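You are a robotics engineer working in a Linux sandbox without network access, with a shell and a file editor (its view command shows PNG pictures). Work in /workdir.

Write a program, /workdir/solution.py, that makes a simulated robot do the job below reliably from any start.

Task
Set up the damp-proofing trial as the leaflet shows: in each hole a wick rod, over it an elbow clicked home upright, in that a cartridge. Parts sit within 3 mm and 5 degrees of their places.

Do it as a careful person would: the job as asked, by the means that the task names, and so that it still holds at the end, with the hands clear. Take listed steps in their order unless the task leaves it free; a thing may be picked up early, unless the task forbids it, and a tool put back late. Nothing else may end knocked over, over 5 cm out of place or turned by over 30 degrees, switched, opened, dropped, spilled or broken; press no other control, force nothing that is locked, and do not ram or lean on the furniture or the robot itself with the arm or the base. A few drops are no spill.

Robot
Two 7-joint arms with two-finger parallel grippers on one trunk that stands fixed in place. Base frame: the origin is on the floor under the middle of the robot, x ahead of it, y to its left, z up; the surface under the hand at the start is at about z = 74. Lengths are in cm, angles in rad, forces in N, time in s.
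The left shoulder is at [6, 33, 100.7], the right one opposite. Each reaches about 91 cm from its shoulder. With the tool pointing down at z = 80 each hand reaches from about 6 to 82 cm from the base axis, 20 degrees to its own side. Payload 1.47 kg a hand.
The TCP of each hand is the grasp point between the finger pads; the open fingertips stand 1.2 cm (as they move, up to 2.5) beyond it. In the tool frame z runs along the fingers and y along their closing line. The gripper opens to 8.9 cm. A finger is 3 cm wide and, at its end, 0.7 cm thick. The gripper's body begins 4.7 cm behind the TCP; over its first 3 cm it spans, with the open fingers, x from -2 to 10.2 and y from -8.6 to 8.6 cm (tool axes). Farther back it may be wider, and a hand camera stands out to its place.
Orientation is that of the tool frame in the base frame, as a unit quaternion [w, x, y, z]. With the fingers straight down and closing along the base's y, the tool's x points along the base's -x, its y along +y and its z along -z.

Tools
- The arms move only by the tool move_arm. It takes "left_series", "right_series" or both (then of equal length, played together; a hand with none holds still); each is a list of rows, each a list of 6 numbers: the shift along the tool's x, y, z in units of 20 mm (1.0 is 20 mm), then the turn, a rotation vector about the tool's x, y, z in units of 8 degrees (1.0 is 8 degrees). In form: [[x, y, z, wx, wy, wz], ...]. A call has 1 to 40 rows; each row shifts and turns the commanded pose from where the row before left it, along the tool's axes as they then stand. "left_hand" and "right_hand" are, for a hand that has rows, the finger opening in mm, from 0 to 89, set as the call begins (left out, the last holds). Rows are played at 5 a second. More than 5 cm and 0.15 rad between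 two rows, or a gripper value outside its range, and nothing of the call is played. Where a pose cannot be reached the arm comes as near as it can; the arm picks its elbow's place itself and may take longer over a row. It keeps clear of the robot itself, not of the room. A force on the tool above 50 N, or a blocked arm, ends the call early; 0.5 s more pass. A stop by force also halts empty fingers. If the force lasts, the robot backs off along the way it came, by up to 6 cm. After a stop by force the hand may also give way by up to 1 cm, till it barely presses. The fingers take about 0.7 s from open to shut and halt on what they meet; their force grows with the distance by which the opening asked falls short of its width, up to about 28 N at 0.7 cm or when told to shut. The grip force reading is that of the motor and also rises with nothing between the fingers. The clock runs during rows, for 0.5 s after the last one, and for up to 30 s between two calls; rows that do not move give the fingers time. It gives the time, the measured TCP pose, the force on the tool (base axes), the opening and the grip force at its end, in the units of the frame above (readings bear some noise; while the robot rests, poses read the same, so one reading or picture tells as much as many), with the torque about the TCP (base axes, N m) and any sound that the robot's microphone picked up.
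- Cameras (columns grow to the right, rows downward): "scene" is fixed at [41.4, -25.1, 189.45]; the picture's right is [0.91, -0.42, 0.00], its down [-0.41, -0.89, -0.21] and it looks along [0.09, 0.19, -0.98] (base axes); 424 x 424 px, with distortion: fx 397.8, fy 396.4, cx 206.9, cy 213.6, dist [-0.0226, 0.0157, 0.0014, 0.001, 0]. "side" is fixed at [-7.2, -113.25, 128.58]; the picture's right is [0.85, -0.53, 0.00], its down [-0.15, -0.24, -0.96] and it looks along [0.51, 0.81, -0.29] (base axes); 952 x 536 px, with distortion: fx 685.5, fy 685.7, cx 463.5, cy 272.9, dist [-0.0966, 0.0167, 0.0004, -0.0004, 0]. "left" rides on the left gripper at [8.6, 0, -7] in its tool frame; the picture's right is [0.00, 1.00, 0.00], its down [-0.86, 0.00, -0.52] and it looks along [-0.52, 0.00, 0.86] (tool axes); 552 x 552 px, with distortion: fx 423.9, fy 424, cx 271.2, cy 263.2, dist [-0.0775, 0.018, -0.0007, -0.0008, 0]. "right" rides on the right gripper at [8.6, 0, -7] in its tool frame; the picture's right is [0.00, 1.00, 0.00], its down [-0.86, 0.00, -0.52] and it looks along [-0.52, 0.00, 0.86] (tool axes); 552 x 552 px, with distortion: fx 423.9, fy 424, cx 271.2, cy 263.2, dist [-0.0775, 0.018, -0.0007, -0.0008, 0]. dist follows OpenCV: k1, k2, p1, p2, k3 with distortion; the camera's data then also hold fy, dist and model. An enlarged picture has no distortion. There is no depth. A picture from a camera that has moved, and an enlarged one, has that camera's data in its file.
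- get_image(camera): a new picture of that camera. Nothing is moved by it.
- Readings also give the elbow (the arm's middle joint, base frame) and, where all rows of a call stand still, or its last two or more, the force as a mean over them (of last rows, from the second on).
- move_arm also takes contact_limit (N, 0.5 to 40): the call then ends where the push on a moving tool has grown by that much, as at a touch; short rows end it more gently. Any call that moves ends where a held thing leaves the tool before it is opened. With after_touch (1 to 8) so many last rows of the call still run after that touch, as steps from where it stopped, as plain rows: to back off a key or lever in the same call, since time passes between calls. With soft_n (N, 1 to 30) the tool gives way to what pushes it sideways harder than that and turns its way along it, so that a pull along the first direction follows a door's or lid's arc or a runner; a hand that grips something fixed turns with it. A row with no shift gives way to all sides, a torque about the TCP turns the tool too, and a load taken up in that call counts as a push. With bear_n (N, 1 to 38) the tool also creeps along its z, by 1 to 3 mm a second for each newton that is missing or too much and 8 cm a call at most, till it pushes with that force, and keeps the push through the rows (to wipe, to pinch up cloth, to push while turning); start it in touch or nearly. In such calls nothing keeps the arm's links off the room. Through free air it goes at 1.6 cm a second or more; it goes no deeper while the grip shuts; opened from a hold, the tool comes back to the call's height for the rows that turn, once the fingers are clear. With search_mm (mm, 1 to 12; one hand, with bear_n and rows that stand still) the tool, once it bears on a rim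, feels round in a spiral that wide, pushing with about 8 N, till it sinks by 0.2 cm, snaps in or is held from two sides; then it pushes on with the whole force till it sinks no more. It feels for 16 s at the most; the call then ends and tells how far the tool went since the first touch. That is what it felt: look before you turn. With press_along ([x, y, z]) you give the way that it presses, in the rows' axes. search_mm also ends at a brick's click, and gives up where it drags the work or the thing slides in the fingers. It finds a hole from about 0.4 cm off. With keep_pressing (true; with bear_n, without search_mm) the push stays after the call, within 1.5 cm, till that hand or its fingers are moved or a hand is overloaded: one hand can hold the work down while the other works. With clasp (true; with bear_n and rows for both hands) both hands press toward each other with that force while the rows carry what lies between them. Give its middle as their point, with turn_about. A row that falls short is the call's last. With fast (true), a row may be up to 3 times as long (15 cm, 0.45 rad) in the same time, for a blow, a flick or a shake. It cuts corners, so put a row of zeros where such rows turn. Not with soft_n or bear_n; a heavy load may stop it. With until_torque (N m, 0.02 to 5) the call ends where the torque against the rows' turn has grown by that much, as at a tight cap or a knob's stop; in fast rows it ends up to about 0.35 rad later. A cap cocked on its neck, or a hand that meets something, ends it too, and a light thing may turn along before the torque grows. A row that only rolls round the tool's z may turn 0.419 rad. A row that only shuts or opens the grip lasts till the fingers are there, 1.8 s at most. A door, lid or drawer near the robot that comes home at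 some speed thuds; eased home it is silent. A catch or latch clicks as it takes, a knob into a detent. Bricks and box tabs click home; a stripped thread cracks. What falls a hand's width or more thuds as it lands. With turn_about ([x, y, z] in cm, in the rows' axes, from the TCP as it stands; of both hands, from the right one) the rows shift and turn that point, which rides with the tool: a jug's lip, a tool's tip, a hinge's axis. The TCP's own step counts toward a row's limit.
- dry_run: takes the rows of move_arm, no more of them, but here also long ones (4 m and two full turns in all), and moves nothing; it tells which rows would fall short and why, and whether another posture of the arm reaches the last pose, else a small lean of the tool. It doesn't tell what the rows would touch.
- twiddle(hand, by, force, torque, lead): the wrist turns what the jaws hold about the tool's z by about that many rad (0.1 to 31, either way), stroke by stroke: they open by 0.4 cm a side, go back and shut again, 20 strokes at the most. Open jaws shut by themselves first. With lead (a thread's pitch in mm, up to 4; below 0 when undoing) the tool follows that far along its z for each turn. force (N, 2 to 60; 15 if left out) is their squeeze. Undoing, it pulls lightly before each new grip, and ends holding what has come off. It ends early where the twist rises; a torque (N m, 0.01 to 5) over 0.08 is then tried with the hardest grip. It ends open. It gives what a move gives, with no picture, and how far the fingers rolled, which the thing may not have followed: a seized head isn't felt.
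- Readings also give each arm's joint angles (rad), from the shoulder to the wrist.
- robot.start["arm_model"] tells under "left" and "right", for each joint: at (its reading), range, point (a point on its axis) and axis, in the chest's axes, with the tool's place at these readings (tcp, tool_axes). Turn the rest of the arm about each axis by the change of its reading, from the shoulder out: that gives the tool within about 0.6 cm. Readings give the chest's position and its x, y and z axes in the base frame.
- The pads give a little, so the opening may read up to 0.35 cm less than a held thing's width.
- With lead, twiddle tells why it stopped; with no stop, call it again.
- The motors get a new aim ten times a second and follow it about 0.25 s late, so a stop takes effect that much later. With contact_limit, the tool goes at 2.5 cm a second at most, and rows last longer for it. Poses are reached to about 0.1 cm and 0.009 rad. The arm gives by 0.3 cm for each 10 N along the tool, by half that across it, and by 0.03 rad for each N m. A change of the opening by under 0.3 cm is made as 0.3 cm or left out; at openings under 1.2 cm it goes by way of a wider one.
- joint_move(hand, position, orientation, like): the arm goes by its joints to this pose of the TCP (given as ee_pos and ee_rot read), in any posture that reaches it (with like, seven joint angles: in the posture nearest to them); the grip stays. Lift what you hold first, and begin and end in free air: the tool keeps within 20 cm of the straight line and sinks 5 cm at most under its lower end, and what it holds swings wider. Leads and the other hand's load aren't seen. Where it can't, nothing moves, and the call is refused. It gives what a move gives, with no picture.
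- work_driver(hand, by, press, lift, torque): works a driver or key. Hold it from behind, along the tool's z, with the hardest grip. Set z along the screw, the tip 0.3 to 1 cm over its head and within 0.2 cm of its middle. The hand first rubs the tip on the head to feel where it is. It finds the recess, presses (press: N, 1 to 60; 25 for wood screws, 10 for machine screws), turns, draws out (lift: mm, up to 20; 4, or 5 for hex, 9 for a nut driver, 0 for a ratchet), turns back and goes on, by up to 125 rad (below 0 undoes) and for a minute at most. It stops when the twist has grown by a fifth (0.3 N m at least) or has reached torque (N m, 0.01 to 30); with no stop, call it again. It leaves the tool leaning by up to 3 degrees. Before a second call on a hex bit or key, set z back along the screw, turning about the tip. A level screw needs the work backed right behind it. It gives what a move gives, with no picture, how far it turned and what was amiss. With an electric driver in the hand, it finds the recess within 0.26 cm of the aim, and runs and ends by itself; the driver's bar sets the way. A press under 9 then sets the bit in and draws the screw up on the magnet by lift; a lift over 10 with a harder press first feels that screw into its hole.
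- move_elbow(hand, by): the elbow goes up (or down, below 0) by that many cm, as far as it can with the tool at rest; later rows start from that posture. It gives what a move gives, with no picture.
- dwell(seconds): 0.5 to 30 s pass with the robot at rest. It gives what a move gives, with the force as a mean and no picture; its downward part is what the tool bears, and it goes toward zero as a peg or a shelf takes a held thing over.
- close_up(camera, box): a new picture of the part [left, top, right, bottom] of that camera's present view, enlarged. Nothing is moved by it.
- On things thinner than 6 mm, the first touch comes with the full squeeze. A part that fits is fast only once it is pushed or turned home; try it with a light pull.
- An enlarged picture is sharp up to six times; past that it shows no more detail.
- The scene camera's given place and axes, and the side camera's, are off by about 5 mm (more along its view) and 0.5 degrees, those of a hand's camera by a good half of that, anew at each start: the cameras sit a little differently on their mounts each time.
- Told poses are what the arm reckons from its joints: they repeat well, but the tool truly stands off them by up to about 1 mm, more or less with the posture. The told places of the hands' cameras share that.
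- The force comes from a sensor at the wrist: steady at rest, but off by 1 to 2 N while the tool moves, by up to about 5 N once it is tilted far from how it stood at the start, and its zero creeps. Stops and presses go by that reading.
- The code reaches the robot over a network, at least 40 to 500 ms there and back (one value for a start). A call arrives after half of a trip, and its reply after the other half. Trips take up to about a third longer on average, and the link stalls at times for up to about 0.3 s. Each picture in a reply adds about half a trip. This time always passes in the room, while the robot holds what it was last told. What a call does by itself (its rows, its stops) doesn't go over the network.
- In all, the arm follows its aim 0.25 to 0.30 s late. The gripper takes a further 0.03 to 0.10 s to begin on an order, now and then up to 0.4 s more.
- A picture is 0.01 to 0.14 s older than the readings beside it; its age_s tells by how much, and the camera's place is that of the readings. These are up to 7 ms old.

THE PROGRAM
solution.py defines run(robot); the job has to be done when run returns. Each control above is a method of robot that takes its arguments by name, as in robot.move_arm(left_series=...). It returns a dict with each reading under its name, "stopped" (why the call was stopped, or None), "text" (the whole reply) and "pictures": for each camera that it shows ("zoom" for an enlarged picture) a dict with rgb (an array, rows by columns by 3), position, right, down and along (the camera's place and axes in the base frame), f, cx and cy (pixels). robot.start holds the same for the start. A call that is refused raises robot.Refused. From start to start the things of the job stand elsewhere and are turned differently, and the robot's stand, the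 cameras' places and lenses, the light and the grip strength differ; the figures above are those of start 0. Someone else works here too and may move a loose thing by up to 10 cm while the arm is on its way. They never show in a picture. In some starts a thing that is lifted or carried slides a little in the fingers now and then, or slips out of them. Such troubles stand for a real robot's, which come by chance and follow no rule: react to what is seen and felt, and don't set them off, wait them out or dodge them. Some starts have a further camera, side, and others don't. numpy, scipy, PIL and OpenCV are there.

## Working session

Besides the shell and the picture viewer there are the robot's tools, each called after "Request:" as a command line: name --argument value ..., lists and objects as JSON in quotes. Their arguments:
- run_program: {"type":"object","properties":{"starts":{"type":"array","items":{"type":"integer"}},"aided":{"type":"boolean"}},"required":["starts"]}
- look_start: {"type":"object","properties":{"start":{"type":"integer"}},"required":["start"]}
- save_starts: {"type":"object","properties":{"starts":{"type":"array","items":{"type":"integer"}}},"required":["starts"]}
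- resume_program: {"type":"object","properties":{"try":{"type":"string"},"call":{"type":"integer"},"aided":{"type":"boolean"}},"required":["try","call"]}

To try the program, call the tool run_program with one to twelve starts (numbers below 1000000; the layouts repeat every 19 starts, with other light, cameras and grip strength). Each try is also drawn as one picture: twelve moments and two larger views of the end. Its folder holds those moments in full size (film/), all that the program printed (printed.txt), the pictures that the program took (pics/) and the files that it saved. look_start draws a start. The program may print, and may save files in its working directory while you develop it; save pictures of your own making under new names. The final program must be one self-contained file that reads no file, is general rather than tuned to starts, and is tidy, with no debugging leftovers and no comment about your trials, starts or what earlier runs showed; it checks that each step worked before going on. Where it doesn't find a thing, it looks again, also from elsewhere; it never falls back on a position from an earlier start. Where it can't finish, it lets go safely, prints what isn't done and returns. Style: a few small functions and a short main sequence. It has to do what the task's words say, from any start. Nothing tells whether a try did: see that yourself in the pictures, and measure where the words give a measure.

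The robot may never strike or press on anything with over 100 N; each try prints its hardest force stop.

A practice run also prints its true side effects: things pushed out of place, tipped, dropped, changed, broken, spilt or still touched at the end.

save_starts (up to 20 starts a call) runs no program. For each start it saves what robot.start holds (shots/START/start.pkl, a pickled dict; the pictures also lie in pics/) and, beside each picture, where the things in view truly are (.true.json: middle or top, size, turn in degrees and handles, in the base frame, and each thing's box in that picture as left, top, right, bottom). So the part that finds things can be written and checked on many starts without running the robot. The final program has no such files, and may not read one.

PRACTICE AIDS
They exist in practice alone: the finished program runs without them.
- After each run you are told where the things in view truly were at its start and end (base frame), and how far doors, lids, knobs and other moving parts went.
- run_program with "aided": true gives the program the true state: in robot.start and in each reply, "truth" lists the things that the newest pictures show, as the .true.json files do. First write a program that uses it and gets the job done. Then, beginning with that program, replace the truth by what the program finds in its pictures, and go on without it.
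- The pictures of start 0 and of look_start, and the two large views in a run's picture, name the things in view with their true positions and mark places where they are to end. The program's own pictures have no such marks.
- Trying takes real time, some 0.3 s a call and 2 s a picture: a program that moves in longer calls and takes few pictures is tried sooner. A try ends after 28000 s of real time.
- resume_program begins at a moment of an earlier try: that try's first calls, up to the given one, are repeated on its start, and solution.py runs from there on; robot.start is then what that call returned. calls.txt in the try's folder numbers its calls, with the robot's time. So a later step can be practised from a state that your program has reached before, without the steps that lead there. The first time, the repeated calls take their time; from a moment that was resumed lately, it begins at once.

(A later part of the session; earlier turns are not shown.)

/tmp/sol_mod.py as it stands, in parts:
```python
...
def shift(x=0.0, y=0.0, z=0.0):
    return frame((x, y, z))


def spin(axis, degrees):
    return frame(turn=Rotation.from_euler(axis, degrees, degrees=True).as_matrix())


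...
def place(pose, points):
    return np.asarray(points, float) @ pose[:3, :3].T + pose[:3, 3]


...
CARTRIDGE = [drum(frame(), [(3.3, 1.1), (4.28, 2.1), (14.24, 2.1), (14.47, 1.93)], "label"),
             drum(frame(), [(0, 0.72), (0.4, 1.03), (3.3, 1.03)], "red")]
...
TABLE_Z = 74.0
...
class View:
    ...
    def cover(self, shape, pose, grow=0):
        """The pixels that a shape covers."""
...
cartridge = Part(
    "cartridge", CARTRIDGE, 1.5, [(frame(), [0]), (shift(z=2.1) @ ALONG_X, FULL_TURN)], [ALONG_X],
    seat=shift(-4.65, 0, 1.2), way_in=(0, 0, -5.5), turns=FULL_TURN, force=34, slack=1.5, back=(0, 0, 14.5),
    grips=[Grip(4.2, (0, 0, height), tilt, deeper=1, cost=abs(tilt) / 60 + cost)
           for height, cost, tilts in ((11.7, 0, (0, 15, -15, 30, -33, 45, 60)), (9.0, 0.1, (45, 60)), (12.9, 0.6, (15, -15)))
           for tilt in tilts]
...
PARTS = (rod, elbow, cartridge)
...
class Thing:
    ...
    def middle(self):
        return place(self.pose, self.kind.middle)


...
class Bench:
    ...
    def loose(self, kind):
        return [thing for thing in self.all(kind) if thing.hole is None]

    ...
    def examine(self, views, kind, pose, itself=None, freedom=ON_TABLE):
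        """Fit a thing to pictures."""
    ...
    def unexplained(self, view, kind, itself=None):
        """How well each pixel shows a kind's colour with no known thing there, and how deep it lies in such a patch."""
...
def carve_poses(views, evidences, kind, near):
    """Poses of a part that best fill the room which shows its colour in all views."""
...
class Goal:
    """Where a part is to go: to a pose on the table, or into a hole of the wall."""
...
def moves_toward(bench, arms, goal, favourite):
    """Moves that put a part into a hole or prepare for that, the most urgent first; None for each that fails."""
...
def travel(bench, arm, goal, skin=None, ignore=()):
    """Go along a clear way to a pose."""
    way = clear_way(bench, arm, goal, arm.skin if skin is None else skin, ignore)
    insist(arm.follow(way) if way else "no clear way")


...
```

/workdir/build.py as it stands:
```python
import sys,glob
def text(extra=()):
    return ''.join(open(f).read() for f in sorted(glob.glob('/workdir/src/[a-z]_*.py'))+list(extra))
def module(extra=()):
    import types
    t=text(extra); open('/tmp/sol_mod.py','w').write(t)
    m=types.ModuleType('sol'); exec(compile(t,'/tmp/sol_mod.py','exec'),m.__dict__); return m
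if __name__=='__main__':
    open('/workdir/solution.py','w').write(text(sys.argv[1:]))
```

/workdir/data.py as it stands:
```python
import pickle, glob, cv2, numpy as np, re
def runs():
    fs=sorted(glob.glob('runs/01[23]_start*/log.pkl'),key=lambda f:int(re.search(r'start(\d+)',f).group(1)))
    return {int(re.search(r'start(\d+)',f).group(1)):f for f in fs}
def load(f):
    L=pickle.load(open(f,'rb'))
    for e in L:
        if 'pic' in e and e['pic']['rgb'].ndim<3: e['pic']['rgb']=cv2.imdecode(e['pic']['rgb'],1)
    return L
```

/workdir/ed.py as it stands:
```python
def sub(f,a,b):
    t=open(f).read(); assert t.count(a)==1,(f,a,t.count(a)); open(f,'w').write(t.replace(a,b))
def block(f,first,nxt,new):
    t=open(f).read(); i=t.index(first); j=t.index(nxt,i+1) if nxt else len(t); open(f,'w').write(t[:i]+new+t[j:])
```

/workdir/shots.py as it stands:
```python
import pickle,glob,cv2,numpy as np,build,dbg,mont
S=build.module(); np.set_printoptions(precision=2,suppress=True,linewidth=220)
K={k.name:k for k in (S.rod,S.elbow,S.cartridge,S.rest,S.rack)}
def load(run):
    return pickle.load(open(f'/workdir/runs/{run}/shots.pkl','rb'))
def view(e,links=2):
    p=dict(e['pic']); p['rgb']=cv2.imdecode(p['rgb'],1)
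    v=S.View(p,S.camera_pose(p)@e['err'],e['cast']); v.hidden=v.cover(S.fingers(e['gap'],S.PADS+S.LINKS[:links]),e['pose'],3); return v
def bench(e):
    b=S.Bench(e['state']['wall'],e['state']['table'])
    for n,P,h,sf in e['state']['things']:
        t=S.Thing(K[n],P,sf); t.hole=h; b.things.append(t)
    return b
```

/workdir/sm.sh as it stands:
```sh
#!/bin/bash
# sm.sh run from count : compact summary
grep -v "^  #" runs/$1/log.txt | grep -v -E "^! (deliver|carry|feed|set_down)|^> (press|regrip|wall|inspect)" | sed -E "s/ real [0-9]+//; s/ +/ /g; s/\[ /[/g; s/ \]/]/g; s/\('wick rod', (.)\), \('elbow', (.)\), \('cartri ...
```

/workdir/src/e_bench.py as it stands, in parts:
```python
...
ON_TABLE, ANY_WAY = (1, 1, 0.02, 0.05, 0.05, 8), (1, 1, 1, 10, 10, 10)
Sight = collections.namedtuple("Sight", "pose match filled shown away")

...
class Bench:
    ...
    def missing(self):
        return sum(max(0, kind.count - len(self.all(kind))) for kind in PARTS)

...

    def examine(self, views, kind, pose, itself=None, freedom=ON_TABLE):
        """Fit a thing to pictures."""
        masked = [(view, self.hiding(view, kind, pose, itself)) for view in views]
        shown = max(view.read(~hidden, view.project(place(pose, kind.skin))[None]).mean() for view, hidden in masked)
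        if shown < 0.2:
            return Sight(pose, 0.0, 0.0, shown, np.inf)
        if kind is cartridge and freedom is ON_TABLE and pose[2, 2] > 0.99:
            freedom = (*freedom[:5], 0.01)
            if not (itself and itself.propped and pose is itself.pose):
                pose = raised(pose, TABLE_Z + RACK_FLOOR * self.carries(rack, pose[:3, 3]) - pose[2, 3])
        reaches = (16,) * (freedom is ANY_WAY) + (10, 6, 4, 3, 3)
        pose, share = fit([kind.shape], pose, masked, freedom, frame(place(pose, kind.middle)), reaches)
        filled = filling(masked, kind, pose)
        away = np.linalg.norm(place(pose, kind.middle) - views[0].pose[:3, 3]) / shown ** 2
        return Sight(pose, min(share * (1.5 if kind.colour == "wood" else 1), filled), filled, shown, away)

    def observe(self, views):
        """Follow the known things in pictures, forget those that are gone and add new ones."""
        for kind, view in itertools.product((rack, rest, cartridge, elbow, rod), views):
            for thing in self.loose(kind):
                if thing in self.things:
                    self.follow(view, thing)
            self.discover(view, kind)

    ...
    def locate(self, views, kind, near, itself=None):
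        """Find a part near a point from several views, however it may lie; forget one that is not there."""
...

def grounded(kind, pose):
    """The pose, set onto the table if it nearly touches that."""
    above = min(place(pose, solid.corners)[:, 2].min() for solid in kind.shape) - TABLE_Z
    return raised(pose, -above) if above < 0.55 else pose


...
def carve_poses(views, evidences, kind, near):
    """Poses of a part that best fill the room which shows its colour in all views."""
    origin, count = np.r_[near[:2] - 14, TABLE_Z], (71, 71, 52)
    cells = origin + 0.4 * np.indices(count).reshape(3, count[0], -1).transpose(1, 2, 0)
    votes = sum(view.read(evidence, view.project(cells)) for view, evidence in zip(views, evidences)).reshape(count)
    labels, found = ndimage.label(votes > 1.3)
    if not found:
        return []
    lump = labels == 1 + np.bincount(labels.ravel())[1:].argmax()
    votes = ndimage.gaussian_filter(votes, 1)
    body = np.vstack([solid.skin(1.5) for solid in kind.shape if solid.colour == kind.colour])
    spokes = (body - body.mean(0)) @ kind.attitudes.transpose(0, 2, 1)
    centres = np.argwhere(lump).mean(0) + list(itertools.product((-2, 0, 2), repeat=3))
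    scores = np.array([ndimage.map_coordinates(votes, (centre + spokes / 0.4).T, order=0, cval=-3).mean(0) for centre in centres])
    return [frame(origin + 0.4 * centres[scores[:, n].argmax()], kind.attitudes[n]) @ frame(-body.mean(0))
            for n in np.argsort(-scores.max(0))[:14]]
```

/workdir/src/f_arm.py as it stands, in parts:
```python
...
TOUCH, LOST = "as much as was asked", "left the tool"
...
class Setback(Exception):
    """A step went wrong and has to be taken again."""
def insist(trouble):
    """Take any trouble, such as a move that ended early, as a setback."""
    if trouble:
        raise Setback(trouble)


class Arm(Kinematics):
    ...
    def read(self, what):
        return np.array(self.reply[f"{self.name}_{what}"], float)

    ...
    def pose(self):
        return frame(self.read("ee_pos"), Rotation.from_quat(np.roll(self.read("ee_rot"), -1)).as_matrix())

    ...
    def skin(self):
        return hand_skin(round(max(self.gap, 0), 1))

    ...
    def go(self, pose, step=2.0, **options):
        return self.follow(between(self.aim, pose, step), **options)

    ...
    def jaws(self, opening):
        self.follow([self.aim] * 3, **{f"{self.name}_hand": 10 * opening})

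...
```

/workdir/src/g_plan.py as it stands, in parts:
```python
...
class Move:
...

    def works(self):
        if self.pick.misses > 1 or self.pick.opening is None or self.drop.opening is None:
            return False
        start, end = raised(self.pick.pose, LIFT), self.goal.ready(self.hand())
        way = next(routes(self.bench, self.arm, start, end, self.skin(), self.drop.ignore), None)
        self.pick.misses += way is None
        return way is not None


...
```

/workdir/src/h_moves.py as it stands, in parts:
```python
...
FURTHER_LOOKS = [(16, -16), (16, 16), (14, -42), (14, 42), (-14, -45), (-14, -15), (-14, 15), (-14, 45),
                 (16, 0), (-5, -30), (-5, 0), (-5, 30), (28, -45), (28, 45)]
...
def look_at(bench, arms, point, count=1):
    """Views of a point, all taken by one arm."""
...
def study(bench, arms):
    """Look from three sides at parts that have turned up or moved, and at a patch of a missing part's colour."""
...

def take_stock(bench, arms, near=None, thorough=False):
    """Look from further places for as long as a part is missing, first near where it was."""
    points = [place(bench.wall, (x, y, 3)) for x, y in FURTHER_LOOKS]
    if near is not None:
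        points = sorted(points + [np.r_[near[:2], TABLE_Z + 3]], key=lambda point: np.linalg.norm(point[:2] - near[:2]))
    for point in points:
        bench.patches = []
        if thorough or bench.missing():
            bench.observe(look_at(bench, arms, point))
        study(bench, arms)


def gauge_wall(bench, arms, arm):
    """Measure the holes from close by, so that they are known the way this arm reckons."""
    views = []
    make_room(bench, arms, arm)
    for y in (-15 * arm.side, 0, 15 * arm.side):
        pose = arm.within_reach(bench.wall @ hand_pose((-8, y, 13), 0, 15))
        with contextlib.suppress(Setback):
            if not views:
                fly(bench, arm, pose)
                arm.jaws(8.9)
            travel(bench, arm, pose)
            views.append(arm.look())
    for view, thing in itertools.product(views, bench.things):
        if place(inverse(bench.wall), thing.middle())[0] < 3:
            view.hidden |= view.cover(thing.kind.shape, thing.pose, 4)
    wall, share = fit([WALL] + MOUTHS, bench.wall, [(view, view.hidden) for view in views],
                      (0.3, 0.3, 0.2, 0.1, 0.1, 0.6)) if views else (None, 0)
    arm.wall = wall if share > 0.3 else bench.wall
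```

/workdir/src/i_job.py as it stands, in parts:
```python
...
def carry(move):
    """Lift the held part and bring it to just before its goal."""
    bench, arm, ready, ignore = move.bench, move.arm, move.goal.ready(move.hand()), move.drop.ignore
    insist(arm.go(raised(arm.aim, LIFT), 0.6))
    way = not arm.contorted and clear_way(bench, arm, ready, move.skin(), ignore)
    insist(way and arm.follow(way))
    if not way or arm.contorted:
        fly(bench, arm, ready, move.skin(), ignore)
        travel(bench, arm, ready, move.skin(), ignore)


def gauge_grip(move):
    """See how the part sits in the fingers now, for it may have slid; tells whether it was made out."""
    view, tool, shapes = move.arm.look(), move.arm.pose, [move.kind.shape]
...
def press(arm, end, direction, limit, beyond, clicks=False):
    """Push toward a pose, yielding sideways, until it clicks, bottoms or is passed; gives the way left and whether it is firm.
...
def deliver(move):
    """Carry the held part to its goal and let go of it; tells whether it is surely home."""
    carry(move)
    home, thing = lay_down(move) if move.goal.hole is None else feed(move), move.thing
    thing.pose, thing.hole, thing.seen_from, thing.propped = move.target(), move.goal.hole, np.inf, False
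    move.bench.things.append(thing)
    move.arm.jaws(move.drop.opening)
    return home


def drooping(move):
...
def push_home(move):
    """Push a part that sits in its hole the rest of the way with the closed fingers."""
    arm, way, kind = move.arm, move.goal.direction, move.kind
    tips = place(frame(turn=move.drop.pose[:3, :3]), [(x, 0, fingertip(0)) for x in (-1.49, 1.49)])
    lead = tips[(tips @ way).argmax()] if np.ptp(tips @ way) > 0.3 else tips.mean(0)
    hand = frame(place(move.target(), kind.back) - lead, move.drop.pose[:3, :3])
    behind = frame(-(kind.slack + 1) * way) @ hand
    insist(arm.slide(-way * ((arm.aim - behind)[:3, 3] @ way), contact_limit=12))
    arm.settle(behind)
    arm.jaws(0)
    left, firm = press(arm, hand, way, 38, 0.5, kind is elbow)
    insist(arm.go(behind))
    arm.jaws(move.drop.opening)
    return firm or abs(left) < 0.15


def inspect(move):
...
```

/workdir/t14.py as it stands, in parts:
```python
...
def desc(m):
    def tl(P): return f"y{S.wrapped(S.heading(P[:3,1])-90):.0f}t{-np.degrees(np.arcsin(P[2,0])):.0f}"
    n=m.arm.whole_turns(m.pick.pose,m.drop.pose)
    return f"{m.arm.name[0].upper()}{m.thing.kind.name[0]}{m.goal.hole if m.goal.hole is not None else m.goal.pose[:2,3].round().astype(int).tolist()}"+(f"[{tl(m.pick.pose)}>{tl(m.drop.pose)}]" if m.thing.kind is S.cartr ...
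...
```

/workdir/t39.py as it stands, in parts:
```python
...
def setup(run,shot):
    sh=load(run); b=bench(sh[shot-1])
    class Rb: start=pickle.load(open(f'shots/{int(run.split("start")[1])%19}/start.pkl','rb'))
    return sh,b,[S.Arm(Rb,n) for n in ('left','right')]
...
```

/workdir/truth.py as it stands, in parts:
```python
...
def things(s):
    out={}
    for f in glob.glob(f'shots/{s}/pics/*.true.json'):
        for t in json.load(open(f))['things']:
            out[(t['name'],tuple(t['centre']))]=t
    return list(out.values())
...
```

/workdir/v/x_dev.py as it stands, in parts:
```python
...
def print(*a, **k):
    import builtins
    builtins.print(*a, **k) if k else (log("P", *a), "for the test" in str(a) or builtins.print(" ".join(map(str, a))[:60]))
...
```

```bash
cd /workdir && W=200 ./sm.sh 028_start9 1 400 1 | grep -B22 "t1298" | cut -d: -f2- | grep -v "^> gs\|^> stock\|^P Setback: dropped"; echo;  W=200 ./sm.sh 028_start12 1 400 1 | grep -i "locate cartridge\|DROP\|not where\|28.1" | cut -d: -f2- | tail -9; python3 - <<'E'
from shots import *
def im(run,i): return cv2.resize(cv2.cvtColor(cv2.imdecode(load(run)[i]['pic']['rgb'],1),cv2.COLOR_RGB2BGR),(460,460))
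cv2.imwrite('v/o.png',np.hstack([im('028_start9',99),im('028_start12',110),im('028_start12',111)]))
E
```

```text
> pick est-true [-0.15 0.23 0.05] axis [0. 0. 1.] true [46.5, -34.6, 81.2] yaw 1.0 tilt 0
> pick est-true [-0.15 0.21 0.05] axis [0. 0. 1.] true [46.5, -34.6, 81.2] yaw 1.0 tilt 0
> BENT 4
> FAKE REFUSAL
== t989 right cartridge at [78.84 -21.16 81.23] -> 3 grip 4 [179.8 -33. 0.] [-135. -33. 0.] open 6.2 6.2
> pick est-true [0.15 0.11 -0.05] axis [0. 0. 1.] true [78.7, -21.2, 81.3] yaw -6.0 tilt 0
> pick est-true [0.11 0.08 -0.06] axis [0. 0. 1.] true [78.7, -21.2, 81.3] yaw -6.0 tilt 0
> DROP at [50.94 6.75 100.39]
> FAKE REFUSAL
> locate cartridge 3 shot 71 known propped False est-true [0.2 -0.16 0.05] axis [-0. -0. 1.] true [51.2, 7.4, 81.2] yaw 22.0 tilt 0
== t1062 left cartridge at [51.4 7.24 81.23] -> 3 grip 0 [-150. -0. 0.] [-135.1 0. -0.] open 6.2 6.2
> pick est-true [-0.15 0.04 0.05] axis [0. -0. 1.] true [51.2, 7.4, 81.2] yaw 22.0 tilt 0
> pick est-true [-0.16 0.04 0.04] axis [0. 0. 1.] true [51.2, 7.4, 81.2] yaw 22.0 tilt 0
> DROP at [56.29 22.95 100.66]
> locate cartridge 3 shot 77 patch [70.25 46.41 77.] None
> locate cartridge 3 shot 81 patch [54.64 14.88 77.] None
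> locate cartridge 3 shot 85 patch [64.36 4.38 77.] None
== t1298 right cartridge at [61.55 -17.46 81.24] -> 3 grip 4 [-120. -33. -0.] [-120. -33. 0.] open 6.2 6.2

> DROP at [41.98 38.17 82.55]
P Setback: dropped for the test
> DROP at [52.06 49.35 82.58]
P Setback: dropped for the test
! check_pick: the cartridge is not where it was
! take: the cartridge is not where it was
P Setback: the cartridge is not where it was
> locate cartridge 3 shot 110 known propped True est-true [-0.07 0. 0.] axis [-0.27 -0.96 -0.] true [48.7, -41.9, 76.1] yaw -15.0 tilt 90
== t1278 right cartridge at [28.12 -47.07 76.1] -> 1 grip 5 [21.5 -45. 0.] [89.9 45. 0.1] open 6.2 6.2
```

View /workdir/v/o.png

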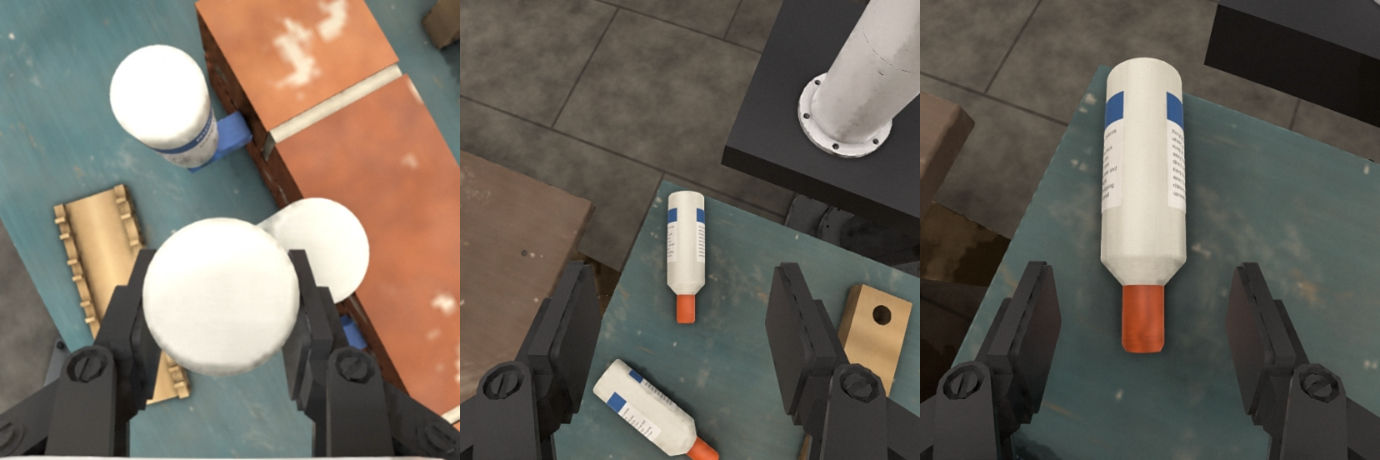

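```bash
cd /workdir; cat > t47.py <<'E'
from shots import *
sh=load('028_start12')
for i in (110,111):
    e=sh[i]; b=bench(e); v=view(e); t=min(b.loose(S.cartridge),key=lambda t:np.linalg.norm(t.middle()-(28.1,-47,76)))
    flip=t.pose@S.shift(z=8.9)@S.spin('x',180)@S.shift(z=-8.9)
    print(i,[np.round(b.examine([v],S.cartridge,p,t)[1:4],2) for p in (t.pose,flip)])
sh=load('028_start9')
for i in range(73,86):
    e=sh[i]; T=[t for t in e['truth'] if t['name']=='fluid cartridge' and abs(t['centre'][0]-57)<4 and 17<t['centre'][1]<29]
    print(i,e['why'],e['pose'][:3,3],[(t['centre'],t['tilt'],t['foot_top_z']) for t in T])
ims=[cv2.resize(cv2.cvtColor(cv2.imdecode(sh[i]['pic']['rgb'],1),cv2.COLOR_RGB2BGR),(345,345)) for i in (73,78,79,80)]
cv2.imwrite('v/o.png',np.hstack(ims))
E
python3 t47.py
```

```text
110 [array([0.63, 0.98, 1.  ]), array([0.93, 0.99, 1.  ])]
111 [array([0.58, 0.99, 1.  ]), array([0.81, 0.99, 1.  ])]
73 look_at [ 49.77  11.57 106.08] [([56.3, 23.0, 90.8], 1, [83.5, 98.1])]
74 look_at [ 58.94  39.8  106.14] [([56.3, 23.0, 90.8], 1, [83.5, 98.1])]
75 look_at [ 63.65  57.75 106.08] [([56.3, 23.0, 90.8], 1, [83.5, 98.1])]
76 look_at [ 73.65  44.54 104.12] [([56.3, 23.0, 90.8], 1, [83.5, 98.1])]
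77 look_at [ 55.81  26.07 106.08] [([56.3, 23.0, 90.8], 1, [83.5, 98.1])]
78 look_at [ 51.39  12.87 104.11] [([56.3, 23.0, 90.8], 1, [83.5, 98.1])]
79 look_at [ 61.13  26.31 106.09] [([56.3, 23.0, 90.8], 1, [83.5, 98.1])]
80 look_at [ 40.87  38.49 108.58] [([56.3, 23.0, 90.8], 1, [83.5, 98.1])]
81 look_at [ 48.8   31.33 104.08] [([56.3, 23.0, 90.8], 1, [83.5, 98.1])]
82 look_at [ 40.65  17.96 108.6 ] [([56.3, 23.0, 90.8], 1, [83.5, 98.1])]
83 look_at [ 40.69  -9.4  108.61] [([56.3, 23.0, 90.8], 1, [83.5, 98.1])]
84 look_at [ 51.27   4.31 106.13] [([56.3, 23.0, 90.8], 1, [83.5, 98.1])]
85 look_at [ 55.97  39.09 104.15] [([56.3, 23.0, 90.8], 1, [83.5, 98.1])]
```

View /workdir/v/o.png

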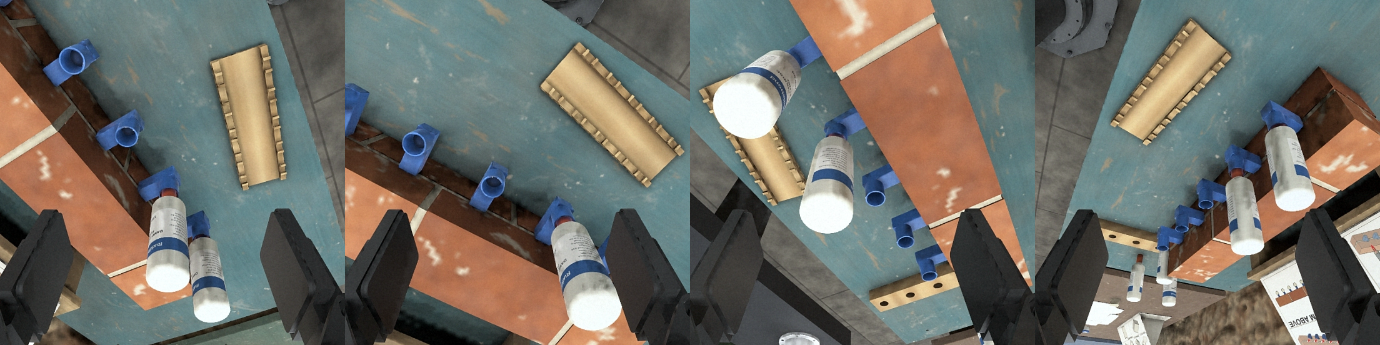

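```bash
cd /workdir && python3 - <<'E'
from ed import *
f='src/e_bench.py'
sub(f,'(71, 71, 52)','(71, 71, 66)')
sub(f,'''    def examine(self, views, kind, pose, itself=None, freedom=ON_TABLE):
        """Fit a thing to pictures."""
''','''    def examine(self, views, kind, pose, itself=None, freedom=ON_TABLE):
        """Fit a thing to pictures; a lying cartridge is tried both ways round."""
        sight = self.compare(views, kind, pose, itself, freedom)
        if kind is cartridge and abs(pose[2, 2]) < 0.8 and 0.4 < sight.match < 0.9:
            other = self.compare(views, kind, sight.pose @ END_FOR_END, itself, freedom)
            return other if other.match > sight.match + 0.05 else sight
        return sight

    def compare(self, views, kind, pose, itself, freedom):
''')
sub(f,'''Sight = collections''','''END_FOR_END = shift(z=17.8) @ spin("x", 180)
Sight = collections''')
f='src/h_moves.py'
block(f,'def take_stock(','def gauge_wall(','''def take_stock(bench, arms, near=None, thorough=False):
    """Look from further places for as long as a part is missing, first and most closely where it was."""
    points, suspects = [place(bench.wall, (x, y, 3)) for x, y in FURTHER_LOOKS], []
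    if near is not None:
        points = sorted(points + [np.r_[near[:2], TABLE_Z + 3]], key=lambda point: np.linalg.norm(point[:2] - near[:2]))
        suspects = [(np.inf, kind, points[0]) for kind in PARTS]
    for point in points:
        bench.patches, suspects = suspects, []
        if thorough or bench.missing():
            bench.observe(look_at(bench, arms, point))
        study(bench, arms)


''')
E
cat > t48.py <<'E'
from t39 import *
import t14,time
sh=load('028_start12')
for i in (110,111):
    e=sh[i]; b=bench(e); v=view(e); t=min(b.loose(S.cartridge),key=lambda t:np.linalg.norm(t.middle()-(28.1,-47,76)))
    b.observe([v]); print(i,[(t.middle(),round(t.match,2)) for t in b.loose(S.cartridge)])
for first in (78,74,82):
    sh,b,arms=setup('028_start9',first+1); t0=time.time(); n=len(b.things)
    b.locate([view(sh[i]) for i in range(first,first+3)],S.cartridge,np.array([56.3,23,77.]))
    if len(b.things)>n:
        t=b.things[-1]; print(first,t.middle(),t.pose[:3,2],t.propped,f'{time.time()-t0:.0f}s')
        for i in (73,79): b.observe([view(sh[i])]); print('  follow',t in b.things,t.middle(),t.match)
        m=next(filter(None,S.moves_toward(b,arms,S.Goal(b,S.cartridge,hole=3),None)),None); print('  ',m and (t14.desc(m),m.thing is t))
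    else: print(first,None)
E
python3 t48.py; grep -l "has left the fingers" runs/02[5-8]*/log.txt | head -1 | xargs -I{} sh -c "grep -B14 -A6 -m1 'has left the fingers' {} | sed -E 's/ j3,7 \[[^]]*\]//; s/ T \[[^]]*\]//; s/nd\): the force on.*/TOUCH/; s/ +/ /g' | cut -c1-150"
```

```text
110 [(array([ 48.6, -41.9,  76.1]), 0.97), (array([ 31.7, -45.6,  76.1]), 0.93)]
111 [(array([ 48.6, -41.9,  76.1]), 1.0), (array([ 31.7, -45.5,  76.1]), 0.81)]
78 [56.2 22.9 90.8] [0. 0. 1.] True 1s
  follow True [56.4 23.1 90.8] 0.8
  follow True [56.2 23.  90.8] 0.8633093525179856
   ('Lc3', True)
74 None
82 [56.4 23.  94.8] [-0. -0. -1.] True 1s
  follow True [56.4 23.  94.8] 0.5872093023255814
  follow True [56.3 23.1 94.8] 0.6987951807228916
   ('Lc[47, -2][y-55t40>y-90t-51]', True)
 #573 t1128 l 8 [ 42.44 -16.94 82.52] [0. 4.1 0.1] F [-0.3 0.1 0.1] g 2.4 
 #574 shot 94 gauge_grip
> grip shift [ 0.03 -0. -0.03] turn [ 0.01 -0.39 -0.04] est-true [ 0.06 -0.04 -0. ] axis [1. 0. 0.01] true [42.2, -16.9, 82.3] yaw -90.0 tilt 90 ft [7
 #575 t1130 l 1 [ 42.52 -16.98 82.48] [0. 3.6 0.5] F [-0.2 0.2 0.1] g 2.4 
 #576 t1133 l 16 [ 46.47 -16.99 82.62] [-0.2 3.6 0.5] F [-3.2 0.3 1.7] g 0.0 stopped in row 11 (left hand): the held thing left the tool; the commande
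 #577 t1135 l 3 [ 46.5 -17.04 82.61] [-0.2 3.1 0.5] F [-8. 2.1 1.9] g 0.0 
 #578 t1136 l 3 [ 46.51 -17.09 82.61] [-0.3 2.6 0.7] F [-15.1 4.3 4.6] g 0.0 
 #579 t1138 l 3 [ 46.51 -17.12 82.62] [-0.5 2.6 0.1] F [-22.4 5.9 5.6] g 0.0 
 #580 t1139 l 3 [ 46.49 -17.18 82.62] [0. 3.1 0.3] F [-26.8 4.3 3.6] g 0.0 
 #581 t1141 l 2 [ 46.49 -17.17 82.61] [-0.2 3.1 -0.1] F [-29.6 3. 2.6] g 0.0 
 #582 t1142 l 2 [ 46.49 -17.16 82.61] [-0.5 3.1 0.1] F [-32.9 3.7 2.8] g 0.0 
 #583 t1143 l 2 [ 46.51 -17.16 82.61] [-0.6 2.9 0.1] F [-37. 4.9 4.1] g 0.0 
 #584 t1145 l 2 [ 46.47 -17.02 82.55] [0. 3.7 0.2] F [-2.2 0. 0.6] g 0.0 
> press left 2.23 False 
! feed: the elbow has left the fingers
! deliver: the elbow has left the fingers
P Setback: the elbow has left the fingers
 #586 t1147 l 12 [ 46.51 -16.95 86.58] [0.1 3.7 0.2] F [-0.4 0.5 0. ] g 0.0 stopped in row 3 (left hand): the held thing left the tool; the commanded 
 #588 t1150 l 10 [ 46.5 -16.92 96.93] [0.1 3.7 0.2] F [-0.4 0.3 0.4] g 0.0 
 #589 t1154 l J [ 44.32 -24.08 102.67] [119.8 -29.9 -0.2] F [-0.9 0.5 0.2] g 0.0 
 #590 t1156 l 3 [ 44.33 -24.09 102.69] [119.9 -29.9 -0.2] F [-0.5 0.9 0.5] g 8.88 
```

```bash
cd /workdir && python3 - <<'E'
from ed import *
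sub('src/e_bench.py','''a lying cartridge is tried both ways round."""''','''a cartridge that does not stand on the table is tried both ways round."""''')
sub('src/e_bench.py','''kind is cartridge and abs(pose[2, 2]) < 0.8 and 0.4''','''kind is cartridge and (pose[2, 2] < 0.8 or freedom is ANY_WAY) and 0.4''')
E
python3 t48.py | tail -5; f=$(grep -l "has left the fingers" runs/02[5-8]*/log.txt | head -1); echo $f; grep -A400 -m1 'P Setback: the elbow has left' $f | grep -v "^  #" | head -12 | sed -E 's/ +/ /g' | cut -c1-190; echo; echo natural slips by phase; grep -h "held thing left" runs/01[6-9]_start*/log.txt runs/02*_start*/log.txt | grep -E "^! (carry|feed|set_down)" | cut -d: -f1 | sort | uniq -c; grep -c "has left the fingers" runs/01[6-9]_start*/log.txt runs/02*_start*/log.txt | grep -v ":0"
```

```text
74 None
82 [56.4 23.  94.8] [-0. -0. -1.] True 1s
  follow True [56.4 23.  94.8] 0.5872093023255814
  follow True [56.3 23.1 94.8] 0.6987951807228916
   ('Lc[47, -2][y-55t40>y-90t-51]', True)
runs/025_start7/log.txt
P Setback: the elbow has left the fingers
> locate elbow 3 shot 99 known propped False est-true [-0.01 0.11 -0. ] axis [ 0.99 -0.12 0. ] true [46.9, -16.9, 76.5] yaw -97.0 tilt 90 ft [74.0, 79.1]
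> stock [('wick rod', 5), ('elbow', 5), ('cartridge', 5)]
> stock [('wick rod', 5), ('elbow', 5), ('cartridge', 5)]
> stock [('wick rod', 5), ('elbow', 5), ('cartridge', 5)]
> stock [('wick rod', 5), ('elbow', 5), ('cartridge', 5)]
P SKIP elbow 0 no elbow can be taken
> skip at shot 141
== t1696 real 1350 right cartridge at [66.39 -5.34 81.23] -> 4 grip 2 [-150. -15. 0.] [-119.9 -15. -0.1] open 6.2 6.2
> pick est-true [ 0.1 -0.07 0.05] axis [0. 0. 1.] true [66.4, -5.4, 81.2] yaw -33.0 tilt 0 ft [74.0, 88.5]
> pick est-true [ 0.1 -0.06 0.05] axis [0. 0. 1.] true [66.4, -5.4, 81.2] yaw -33.0 tilt 0 ft [74.0, 88.5]
> grip shift [-0.09 0.02 -0.07] turn [ 0.13 -0.11 0.03] est-true [-0. -0.06 0.13] axis [0. 0. 1.] true [46.3, 23.0, 94.9] yaw -3.0 tilt 1 ft [87.7, 102.2]

natural slips by phase
     30 ! carry
      1 ! set_down
runs/021_start3/log.txt:3
runs/025_start7/log.txt:3
```

```bash
cd /workdir && python3 - <<'E'
from ed import *
f='src/e_bench.py'
sub(f,'''            if not (itself and itself.propped and pose is itself.pose):''','''            if pose[2, 3] < TABLE_Z + 4 and not (itself and itself.propped and pose is itself.pose):''')
sub(f,'''            return other if other.match > sight.match + 0.05 else sight
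''','''            return max(sight, other, key=lambda each: each.match + 0.2 * redness(views, each.pose))
''')
sub(f,'''def grounded(kind, pose):''','''def redness(views, pose):
    """How red the pictures are where a cartridge's nozzle should show."""
    areas = [view.cover(CARTRIDGE[1:], pose) & ~view.cover(CARTRIDGE[:1], pose) & ~view.hidden for view in views]
    return np.concatenate([view.colours["red"][area] for view, area in zip(views, areas)] + [[0]]).mean()


def grounded(kind, pose):''')
f='src/i_job.py'
sub(f,'''    left, firm = press(arm, hand, way, 38, 0.5, kind is elbow)
    insist(arm.go(behind))
    arm.jaws(move.drop.opening)
''','''    left, firm = press(arm, hand, way, 38, 0.5, kind is elbow)
    insist(arm.go(behind))
    arm.jaws(move.drop.opening)
    if left < -0.4 and not firm:
        move.fallen_out()
''')
sub(f,'''        arm.jaws(move.drop.opening)
        move.bench.things.remove(move.thing)
        raise Setback(f"the {move.kind.name} has fallen out")
''','''        arm.jaws(move.drop.opening)
        move.fallen_out()
''')
sub('src/g_plan.py','''    def works(self):''','''    def fallen_out(self):
        """Give up a part that has been let go in its hole and is no longer there."""
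        self.bench.things.remove(self.thing)
        raise Setback(f"the {self.kind.name} has fallen out")

    def works(self):''')
E
python3 t48.py; cat t11.py | head -30; for f in runs/02[5-8]_start*/log.txt; do awk '/^==/{k=($0~/cartridge/ && $0~/-> [0-4] /)} /^  #.* F /{last=$0} /shot .* gauge_grip/{if(k)print last}' $f; done | sed -E 's/.* F \[([^]]*)\].*/\1/' | awk '{printf "%.0f\n", sqrt($1*$1+$2*$2+$3*$3)}' | sort -n | uniq -c
```

```text
110 [(array([ 48.6, -41.9,  76.1]), 0.97), (array([ 31.7, -45.6,  76.1]), 0.93)]
111 [(array([ 48.6, -41.9,  76.1]), 1.0), (array([ 31.7, -45.5,  76.1]), 0.81)]
78 [56.2 22.9 90.8] [0. 0. 1.] True 2s
  follow True [56.4 23.1 90.8] 0.8
  follow True [56.2 23.  90.8] 0.8633093525179856
   ('Lc3', True)
74 None
82 [56.4 23.  94.8] [-0. -0. -1.] True 1s
  follow True [56.4 23.  94.8] 0.5333333333333333
  follow True [56.3 23.1 94.8] 0.6987951807228916
   ('Lc[47, -2][y-55t40>y-90t-51]', True)
import data, build, cv2, numpy as np, dbg, mont, pickle, sys, time
S=build.module(); np.set_printoptions(precision=2,suppress=True,linewidth=200)
NAMES={'wick rod':'wick rod','feed elbow':'elbow','fluid cartridge':'cartridge','wick rest':'wick rest','cartridge block':'rack'}
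def centre(t): return S.place(t.pose,(2.3,0,1.35)) if t.kind is S.elbow else t.middle()
def compare(bench,truth):
    out=[]; used=set(); worst={}
    for t in truth:
        c=[x for x in bench.things if x.kind.name==NAMES.get(t['name'])]
        x=min(c,key=lambda x:np.linalg.norm(centre(x)-t['centre']),default=None)
        if x is None or np.linalg.norm(centre(x)-t['centre'])>2.5: out.append(f"MISS {t['name']} {t['centre']}"); continue
        used.add(id(x)); d=np.linalg.norm(centre(x)-t['centre']); a=0
        if x.kind in (S.rod,S.elbow):
            m=360 if x.kind is S.elbow else 180; a=abs((S.heading(x.pose[:3,0])-t['yaw']-90+m/2)%m-m/2)
        w=worst.setdefault(x.kind.name,[0,0]); w[0]=max(w[0],round(float(d),2)); w[1]=max(w[1],round(a,1))
    out+=[f'EXTRA {x.kind.name} {centre(x)} z{x.pose[2,:3]}' for x in bench.things if id(x) not in used]
    return worst,out
def calibrate(E,cast):
    p=dict(E[0]['pic']); p['rgb']=np.max([e['pic']['rgb'] for e in E[:3]],0)
    mount=S.inverse(dbg.toolpose(S,E[0]))@S.camera_pose(E[0]['pic']); v=S.View(p,mount,cast); v.hidden[480:]=True
    P,q=S.fit([S.fingers(E[0]['gap'],S.PADS)],np.eye(4),[(v,v.hidden)],(.2,.2,.4,.17,.17,.17),pivot=mount,reaches=(24,14,8,5,3,3))
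    return S.inverse(mount)@S.inverse(P)@mount
if __name__=='__main__':
  R=data.runs()
  for s in [int(a) for a in sys.argv[1:]] or R:
    L=data.load(R[s]); t0=time.time()
    for h in ('left','right'):
        E=[e for e in L if e['hand']==h]; cast=S.colour_cast([e['pic'] for e in E[:2]]); fix=calibrate(E,cast)
        for e in E:
            e['v']=v=S.View(e['pic'],S.camera_pose(e['pic'])@fix,cast); v.hidden=v.cover(S.fingers(e['gap'],S.PADS+S.LINKS[:2]),dbg.toolpose(S,e),4)
    V=[e['v'] for e in L if e['tag']=='survey']; wall=S.find_wall(V); bench=S.Bench(wall,S.find_table(V)); ims=[]
      1 0
     33 1
     99 2
     27 3
      2 4
      1 23
```

```bash
cd /workdir && cat > t49.py <<'E'
from t39 import *
sh,b,arms=setup('028_start9',83); V=[view(sh[i]) for i in range(82,85)]
P=S.shift(56.3,23,83.55)
for p in (P,P@S.END_FOR_END):
    s=b.compare(V,S.cartridge,p,None,S.ANY_WAY); print(np.round(s[1:4],2),S.redness(V,s.pose),S.place(s.pose,S.cartridge.middle),s.pose[:3,2])
G=S.carve_poses(V,[b.unexplained(v,S.cartridge)[0] for v in V],S.cartridge,np.array([56.3,23,77.]))
for g in G[:14]:
    s=b.examine(V,S.cartridge,g,None,S.ANY_WAY); print(g[2,2].round(1),round(s.match,2),round(S.redness(V,s.pose),2),s.pose[2,2].round(1),end=' | ')
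E
python3 t49.py
```

```text
[0.8  0.97 0.99] 0.5556038360702077 [56.4  22.89 90.74] [0.02 0.01 1.  ]
[0.9  0.96 0.85] 0.016744979052890928 [56.51 22.91 94.81] [-0.03 -0.01 -1.  ]
0.7 0.35 0.26 0.9 | -0.7 0.26 0.0 -0.9 | -0.9 0.38 0.0 -0.9 | 0.9 0.44 0.47 0.8 | 0.7 0.3 0.82 0.8 | -0.7 0.24 0.03 -0.8 | -0.9 0.37 0.0 -1.0 | 0.9 0.28 0.27 0.9 | -1.0 0.8 0.56 1.0 | 1.0 0.9 0.02 -1.0 | -1.0 0.39 0.0 -1.0 | 1.0 0.9 0.02 -1.0 | 1.0 0.9 0.01 -1.0 | -1.0 0.91 0.01 -1.0 | 
```

```bash
cd /workdir && python3 - <<'E'
from ed import *
f='src/e_bench.py'
block(f,'    def examine(self','    def compare(','''    def examine(self, views, kind, pose, itself=None, freedom=ON_TABLE):
        """Fit a thing to pictures; a cartridge that does not stand on the table is tried both ways round."""
        sight = self.compare(views, kind, pose, itself, freedom)
        if kind is not cartridge or pose[2, 2] > 0.8 and freedom is ON_TABLE or sight.match < 0.4:
            return sight
        sights = [sight, self.compare(views, kind, sight.pose @ END_FOR_END, itself, freedom)]
        return max(sights, key=lambda each: each.match + 0.5 * min(0.5, redness(views, each.pose)))

''')
E
python3 t48.py; cat > t50.py <<'E'
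# regression: every logged shot with a non-upright true cartridge -> observe -> error
from shots import *
import sys
n=bad=0
for f in sorted(glob.glob('runs/02[5-8]_start*/shots.pkl')):
    run=f.split('/')[1]
    for i,e in enumerate(load(run)):
        if e['why']!='check_pick' or not e['truth'] or not e['state']: continue
        T=[t for t in e['truth'] if t['name']=='fluid cartridge' and t['tilt']>20]
        b=bench(e); L=[t for t in b.loose(S.cartridge) if t.pose[2,2]<0.8]
        if not T or not L: continue
        v=view(e)
        for t in L:
            tr=min(T,key=lambda x:np.linalg.norm(x['centre']-t.middle()))
            if np.linalg.norm(tr['centre']-t.middle())>4.5: continue
            for p in (t.pose,t.pose@S.END_FOR_END):
                s=b.examine([v],S.cartridge,p,t)
                if s.match>0.6:
                    n+=1; d=np.linalg.norm(S.place(s.pose,S.cartridge.middle)-tr['centre'])
                    if d>1: bad+=1; print(run,i,round(d,1),np.round(s[1:4],2),round(S.redness([v],s.pose),2),p is t.pose)
print(n,bad)
E
python3 t50.py | tail -12
```

```text
110 [(array([ 48.6, -41.9,  76.1]), 0.97), (array([ 31.7, -45.6,  76.1]), 0.93)]
111 [(array([ 48.6, -41.9,  76.1]), 1.0), (array([ 31.7, -45.5,  76.1]), 0.81)]
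78 [56.2 22.9 90.8] [0. 0. 1.] True 2s
  follow True [56.4 23.1 90.8] 0.8
  follow True [56.2 23.  90.8] 0.8633093525179856
   ('Lc3', True)
74 None
82 [56.4 22.9 90.7] [0. 0. 1.] True 2s
  follow True [56.4 23.1 90.7] 0.7916666666666666
  follow True [56.2 23.  90.7] 0.8714285714285714
   ('Lc3', True)
026_start2 5 4.0 [0.87 0.89 0.26] 0.0 False
125 1
```

```bash
cd /workdir && python3 - <<'E'
from ed import *
sub('src/i_job.py','''        travel(bench, arm, ready, move.skin(), ignore)


def gauge_grip''','''        travel(bench, arm, ready, move.skin(), ignore)
    insist(np.linalg.norm(arm.read("ft_force")) > 12 and "something is in the way")


def gauge_grip''')
E
for s in 11 4 5 14 15 16; do echo "-- $s"; grep -E "^== .*cartridge|DROP|locate cartridge|thud" runs/028_start$s/log.txt | awk '/^==/{c=1;next} /DROP/{if(c)print; next} /locate cart/{print} ' | sed -E 's/ +/ /g; s/est-true.*true/true/; s/shot [0-9]+//' | awk '/locate/{print p; print} {p=$0}' | grep DROP -A1 | grep -v "^--" | cut -c1-130| paste - - | sed 's/> locate cartridge//'; done; grep -h -E "^== review|BENT|inspect" runs/028_start{4,5,14}/log.txt | sed -E 's/ +/ /g; s/est-true.*true/true/; s/ ft .*//; s/> inspect off \[[^]]*\]//; s/yaw.*tilt/t/' | awk '/review/{r=1} /BENT/{r=0} r' | tr '\n' ' ' | sed 's/== /\n/g' | cut -c1-210
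```

```text
-- 11
> DROP at [ 35.88 -1.03 100.67]	 3  known propped False true [35.9, -1.1, 81.2] yaw 13.0 tilt 0 ft [74.0, 88.5]
> DROP at [35.92 -1. 98.86]	 3  known propped False true [36.0, -1.0, 81.2] yaw 10.0 tilt 0 ft [74.0, 88.5]
> DROP at [ 38.25 -45.89 100.62]	 3  known propped False true [38.3, -45.9, 81.2] yaw -163.0 tilt 0 ft [74.0, 88.5]
-- 4
> DROP at [ 64.79 -41.55 91.94]	 3  known propped False true [64.7, -41.6, 81.2] yaw -3.0 tilt 0 ft [74.0, 88.5]
> DROP at [ 59.44 -24.13 91.71]	 3  known propped False true [60.3, -15.6, 81.2] yaw 61.0 tilt 0 ft [74.0, 88.5]
> DROP at [58.13 18.75 94.26]	 3  known propped True true [58.3, 18.4, 81.2] yaw 44.0 tilt 0 ft [74.0, 88.5]
-- 5
> DROP at [ 67.14 -21.7 96.96]	 3  known propped True true [67.2, -22.0, 81.2] yaw 90.0 tilt 0 ft [74.0, 88.5]
> DROP at [ 46.07 -13.52 100.76]	 3  known propped False true [46.0, -13.6, 81.2] yaw 109.0 tilt 0 ft [74.0, 88.5]
-- 14
> DROP at [ 62.84 -47.03 91.92]	 3  known propped False true [62.9, -46.8, 81.2] yaw -125.0 tilt 0 ft [74.0, 88.5]
> DROP at [ 51.53 -9.48 105.45]	 3  known propped False true [51.9, -9.5, 81.2] yaw 81.0 tilt 0 ft [74.0, 88.5]
> DROP at [ 45.82 -36.99 100.53]	 3  patch [ 40.89 -39.86 77. ] None
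-- 15
> DROP at [ 40.96 18.96 103.04]	 3  known propped True true [41.0, 19.5, 81.8] yaw 178.0 tilt 0 ft [74.6, 89.1]
> DROP at [ 60.61 -45.2 95.07]	 3  known propped False true [60.7, -45.2, 81.2] yaw -14.0 tilt 0 ft [74.0, 88.5]
> DROP at [ 40.95 -7.45 100.64]	 3  known propped False true [41.0, -7.2, 81.2] yaw 26.0 tilt 0 ft [74.0, 88.5]
-- 16
> DROP at [ 45.88 -15.09 100.32]	 3  known propped True true [46.5, -15.0, 81.2] yaw -98.0 tilt 0 ft [74.0, 88.5]
> DROP at [ 48.42 -40.45 100.6 ]	 3  known propped True true [39.4, -44.3, 81.2] yaw 112.0 tilt 0 ft [74.0, 88.5]

review 4  #735 shot 103 inspect  [-1.77 1. 0.02] true [61.4, 28.2, 89.5] t 2  #745 shot 104 inspect  [ 0.3 0.48 -0.01] true [61.4, 28.0, 89.5] t 1  #755 shot 105 inspect  [-0.21 0.54 0. ] true [61.4, 28.0, 89.5
review 3  #763 shot 106 inspect  [-0.37 -2.72 0.05] true [61.0, 18.0, 89.5] t 2  #773 shot 107 inspect  [-0.56 -0.03 0.01] true [61.3, 18.0, 89.5] t 0 
review 1  #781 shot 108 inspect  [ 2.48 0.07 -0. ] true [61.3, -2.3, 89.5] t 3  #791 shot 109 inspect  [-0.18 -0.33 0. ] true [61.3, -2.0, 89.5] t 0  #565 shot 78 inspect  [-0.34 0.15 -0. ] true [51.3, 28.0, 89
review 4  #774 shot 107 inspect  [-1.35 -1.98 0.03] true [51.1, 28.1, 89.5] t 2  #783 shot 108 inspect  [ 0.2 -0.49 -0. ] true [51.2, 27.9, 89.5] t 0 
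review 3  #791 shot 109 inspect  [ 2.41 -1.31 -0.03] true [51.2, 17.7, 89.5] t 3  #800 shot 110 inspect  [ 0.38 -0.29 0.01] true [51.3, 17.9, 89.5] t 1 
review 1  #808 shot 111 inspect  [-1.24 -2.24 0.04] true [51.1, -1.9, 89.5] t 2  #818 shot 112 inspect  [ 0.31 -0.47 -0. ] true [51.3, -2.1, 89.5] t 1  #660 shot 105 inspect  [ 0.06 0.64 -0. ] true [51.4, 18.0,
review 4  #801 shot 122 inspect  [ 0.62 2.09 -0.01] true [51.5, 17.9, 89.5] t 2  #810 shot 123 inspect  [-0.06 0.14 -0. ] true [51.3, 18.0, 89.5] t 1 
review 3  #818 shot 124 inspect  [-1.61 -1.84 -0.02] true [51.1, 8.2, 89.5] t 2  #827 shot 125 inspect  [ 0.07 0.26 -0. ] true [51.4, 8.0, 89.5] t 1 
review 1  #835 shot 126 inspect  [ 2.38 1.14 -0.02] true [51.4, -12.2, 89.5] t 3  #844 shot 127 inspect  [ 0.26 0.4 -0. ] true [51.3, -12.0, 89.5] t 1 
```

```bash
cd /workdir && python3 build.py v/x_dev.py && python3 -c "import solution"; rm -f log.txt; cp -r src v/bak/src_029; python3 t11.py 0 3 7 2>&1 | tail -6 | cut -c1-200
```

```text
Traceback (most recent call last):
  File "/workdir/t11.py", line 25, in <module>
    L=data.load(R[s]); t0=time.time()
                ~^^^
KeyError: 0
```

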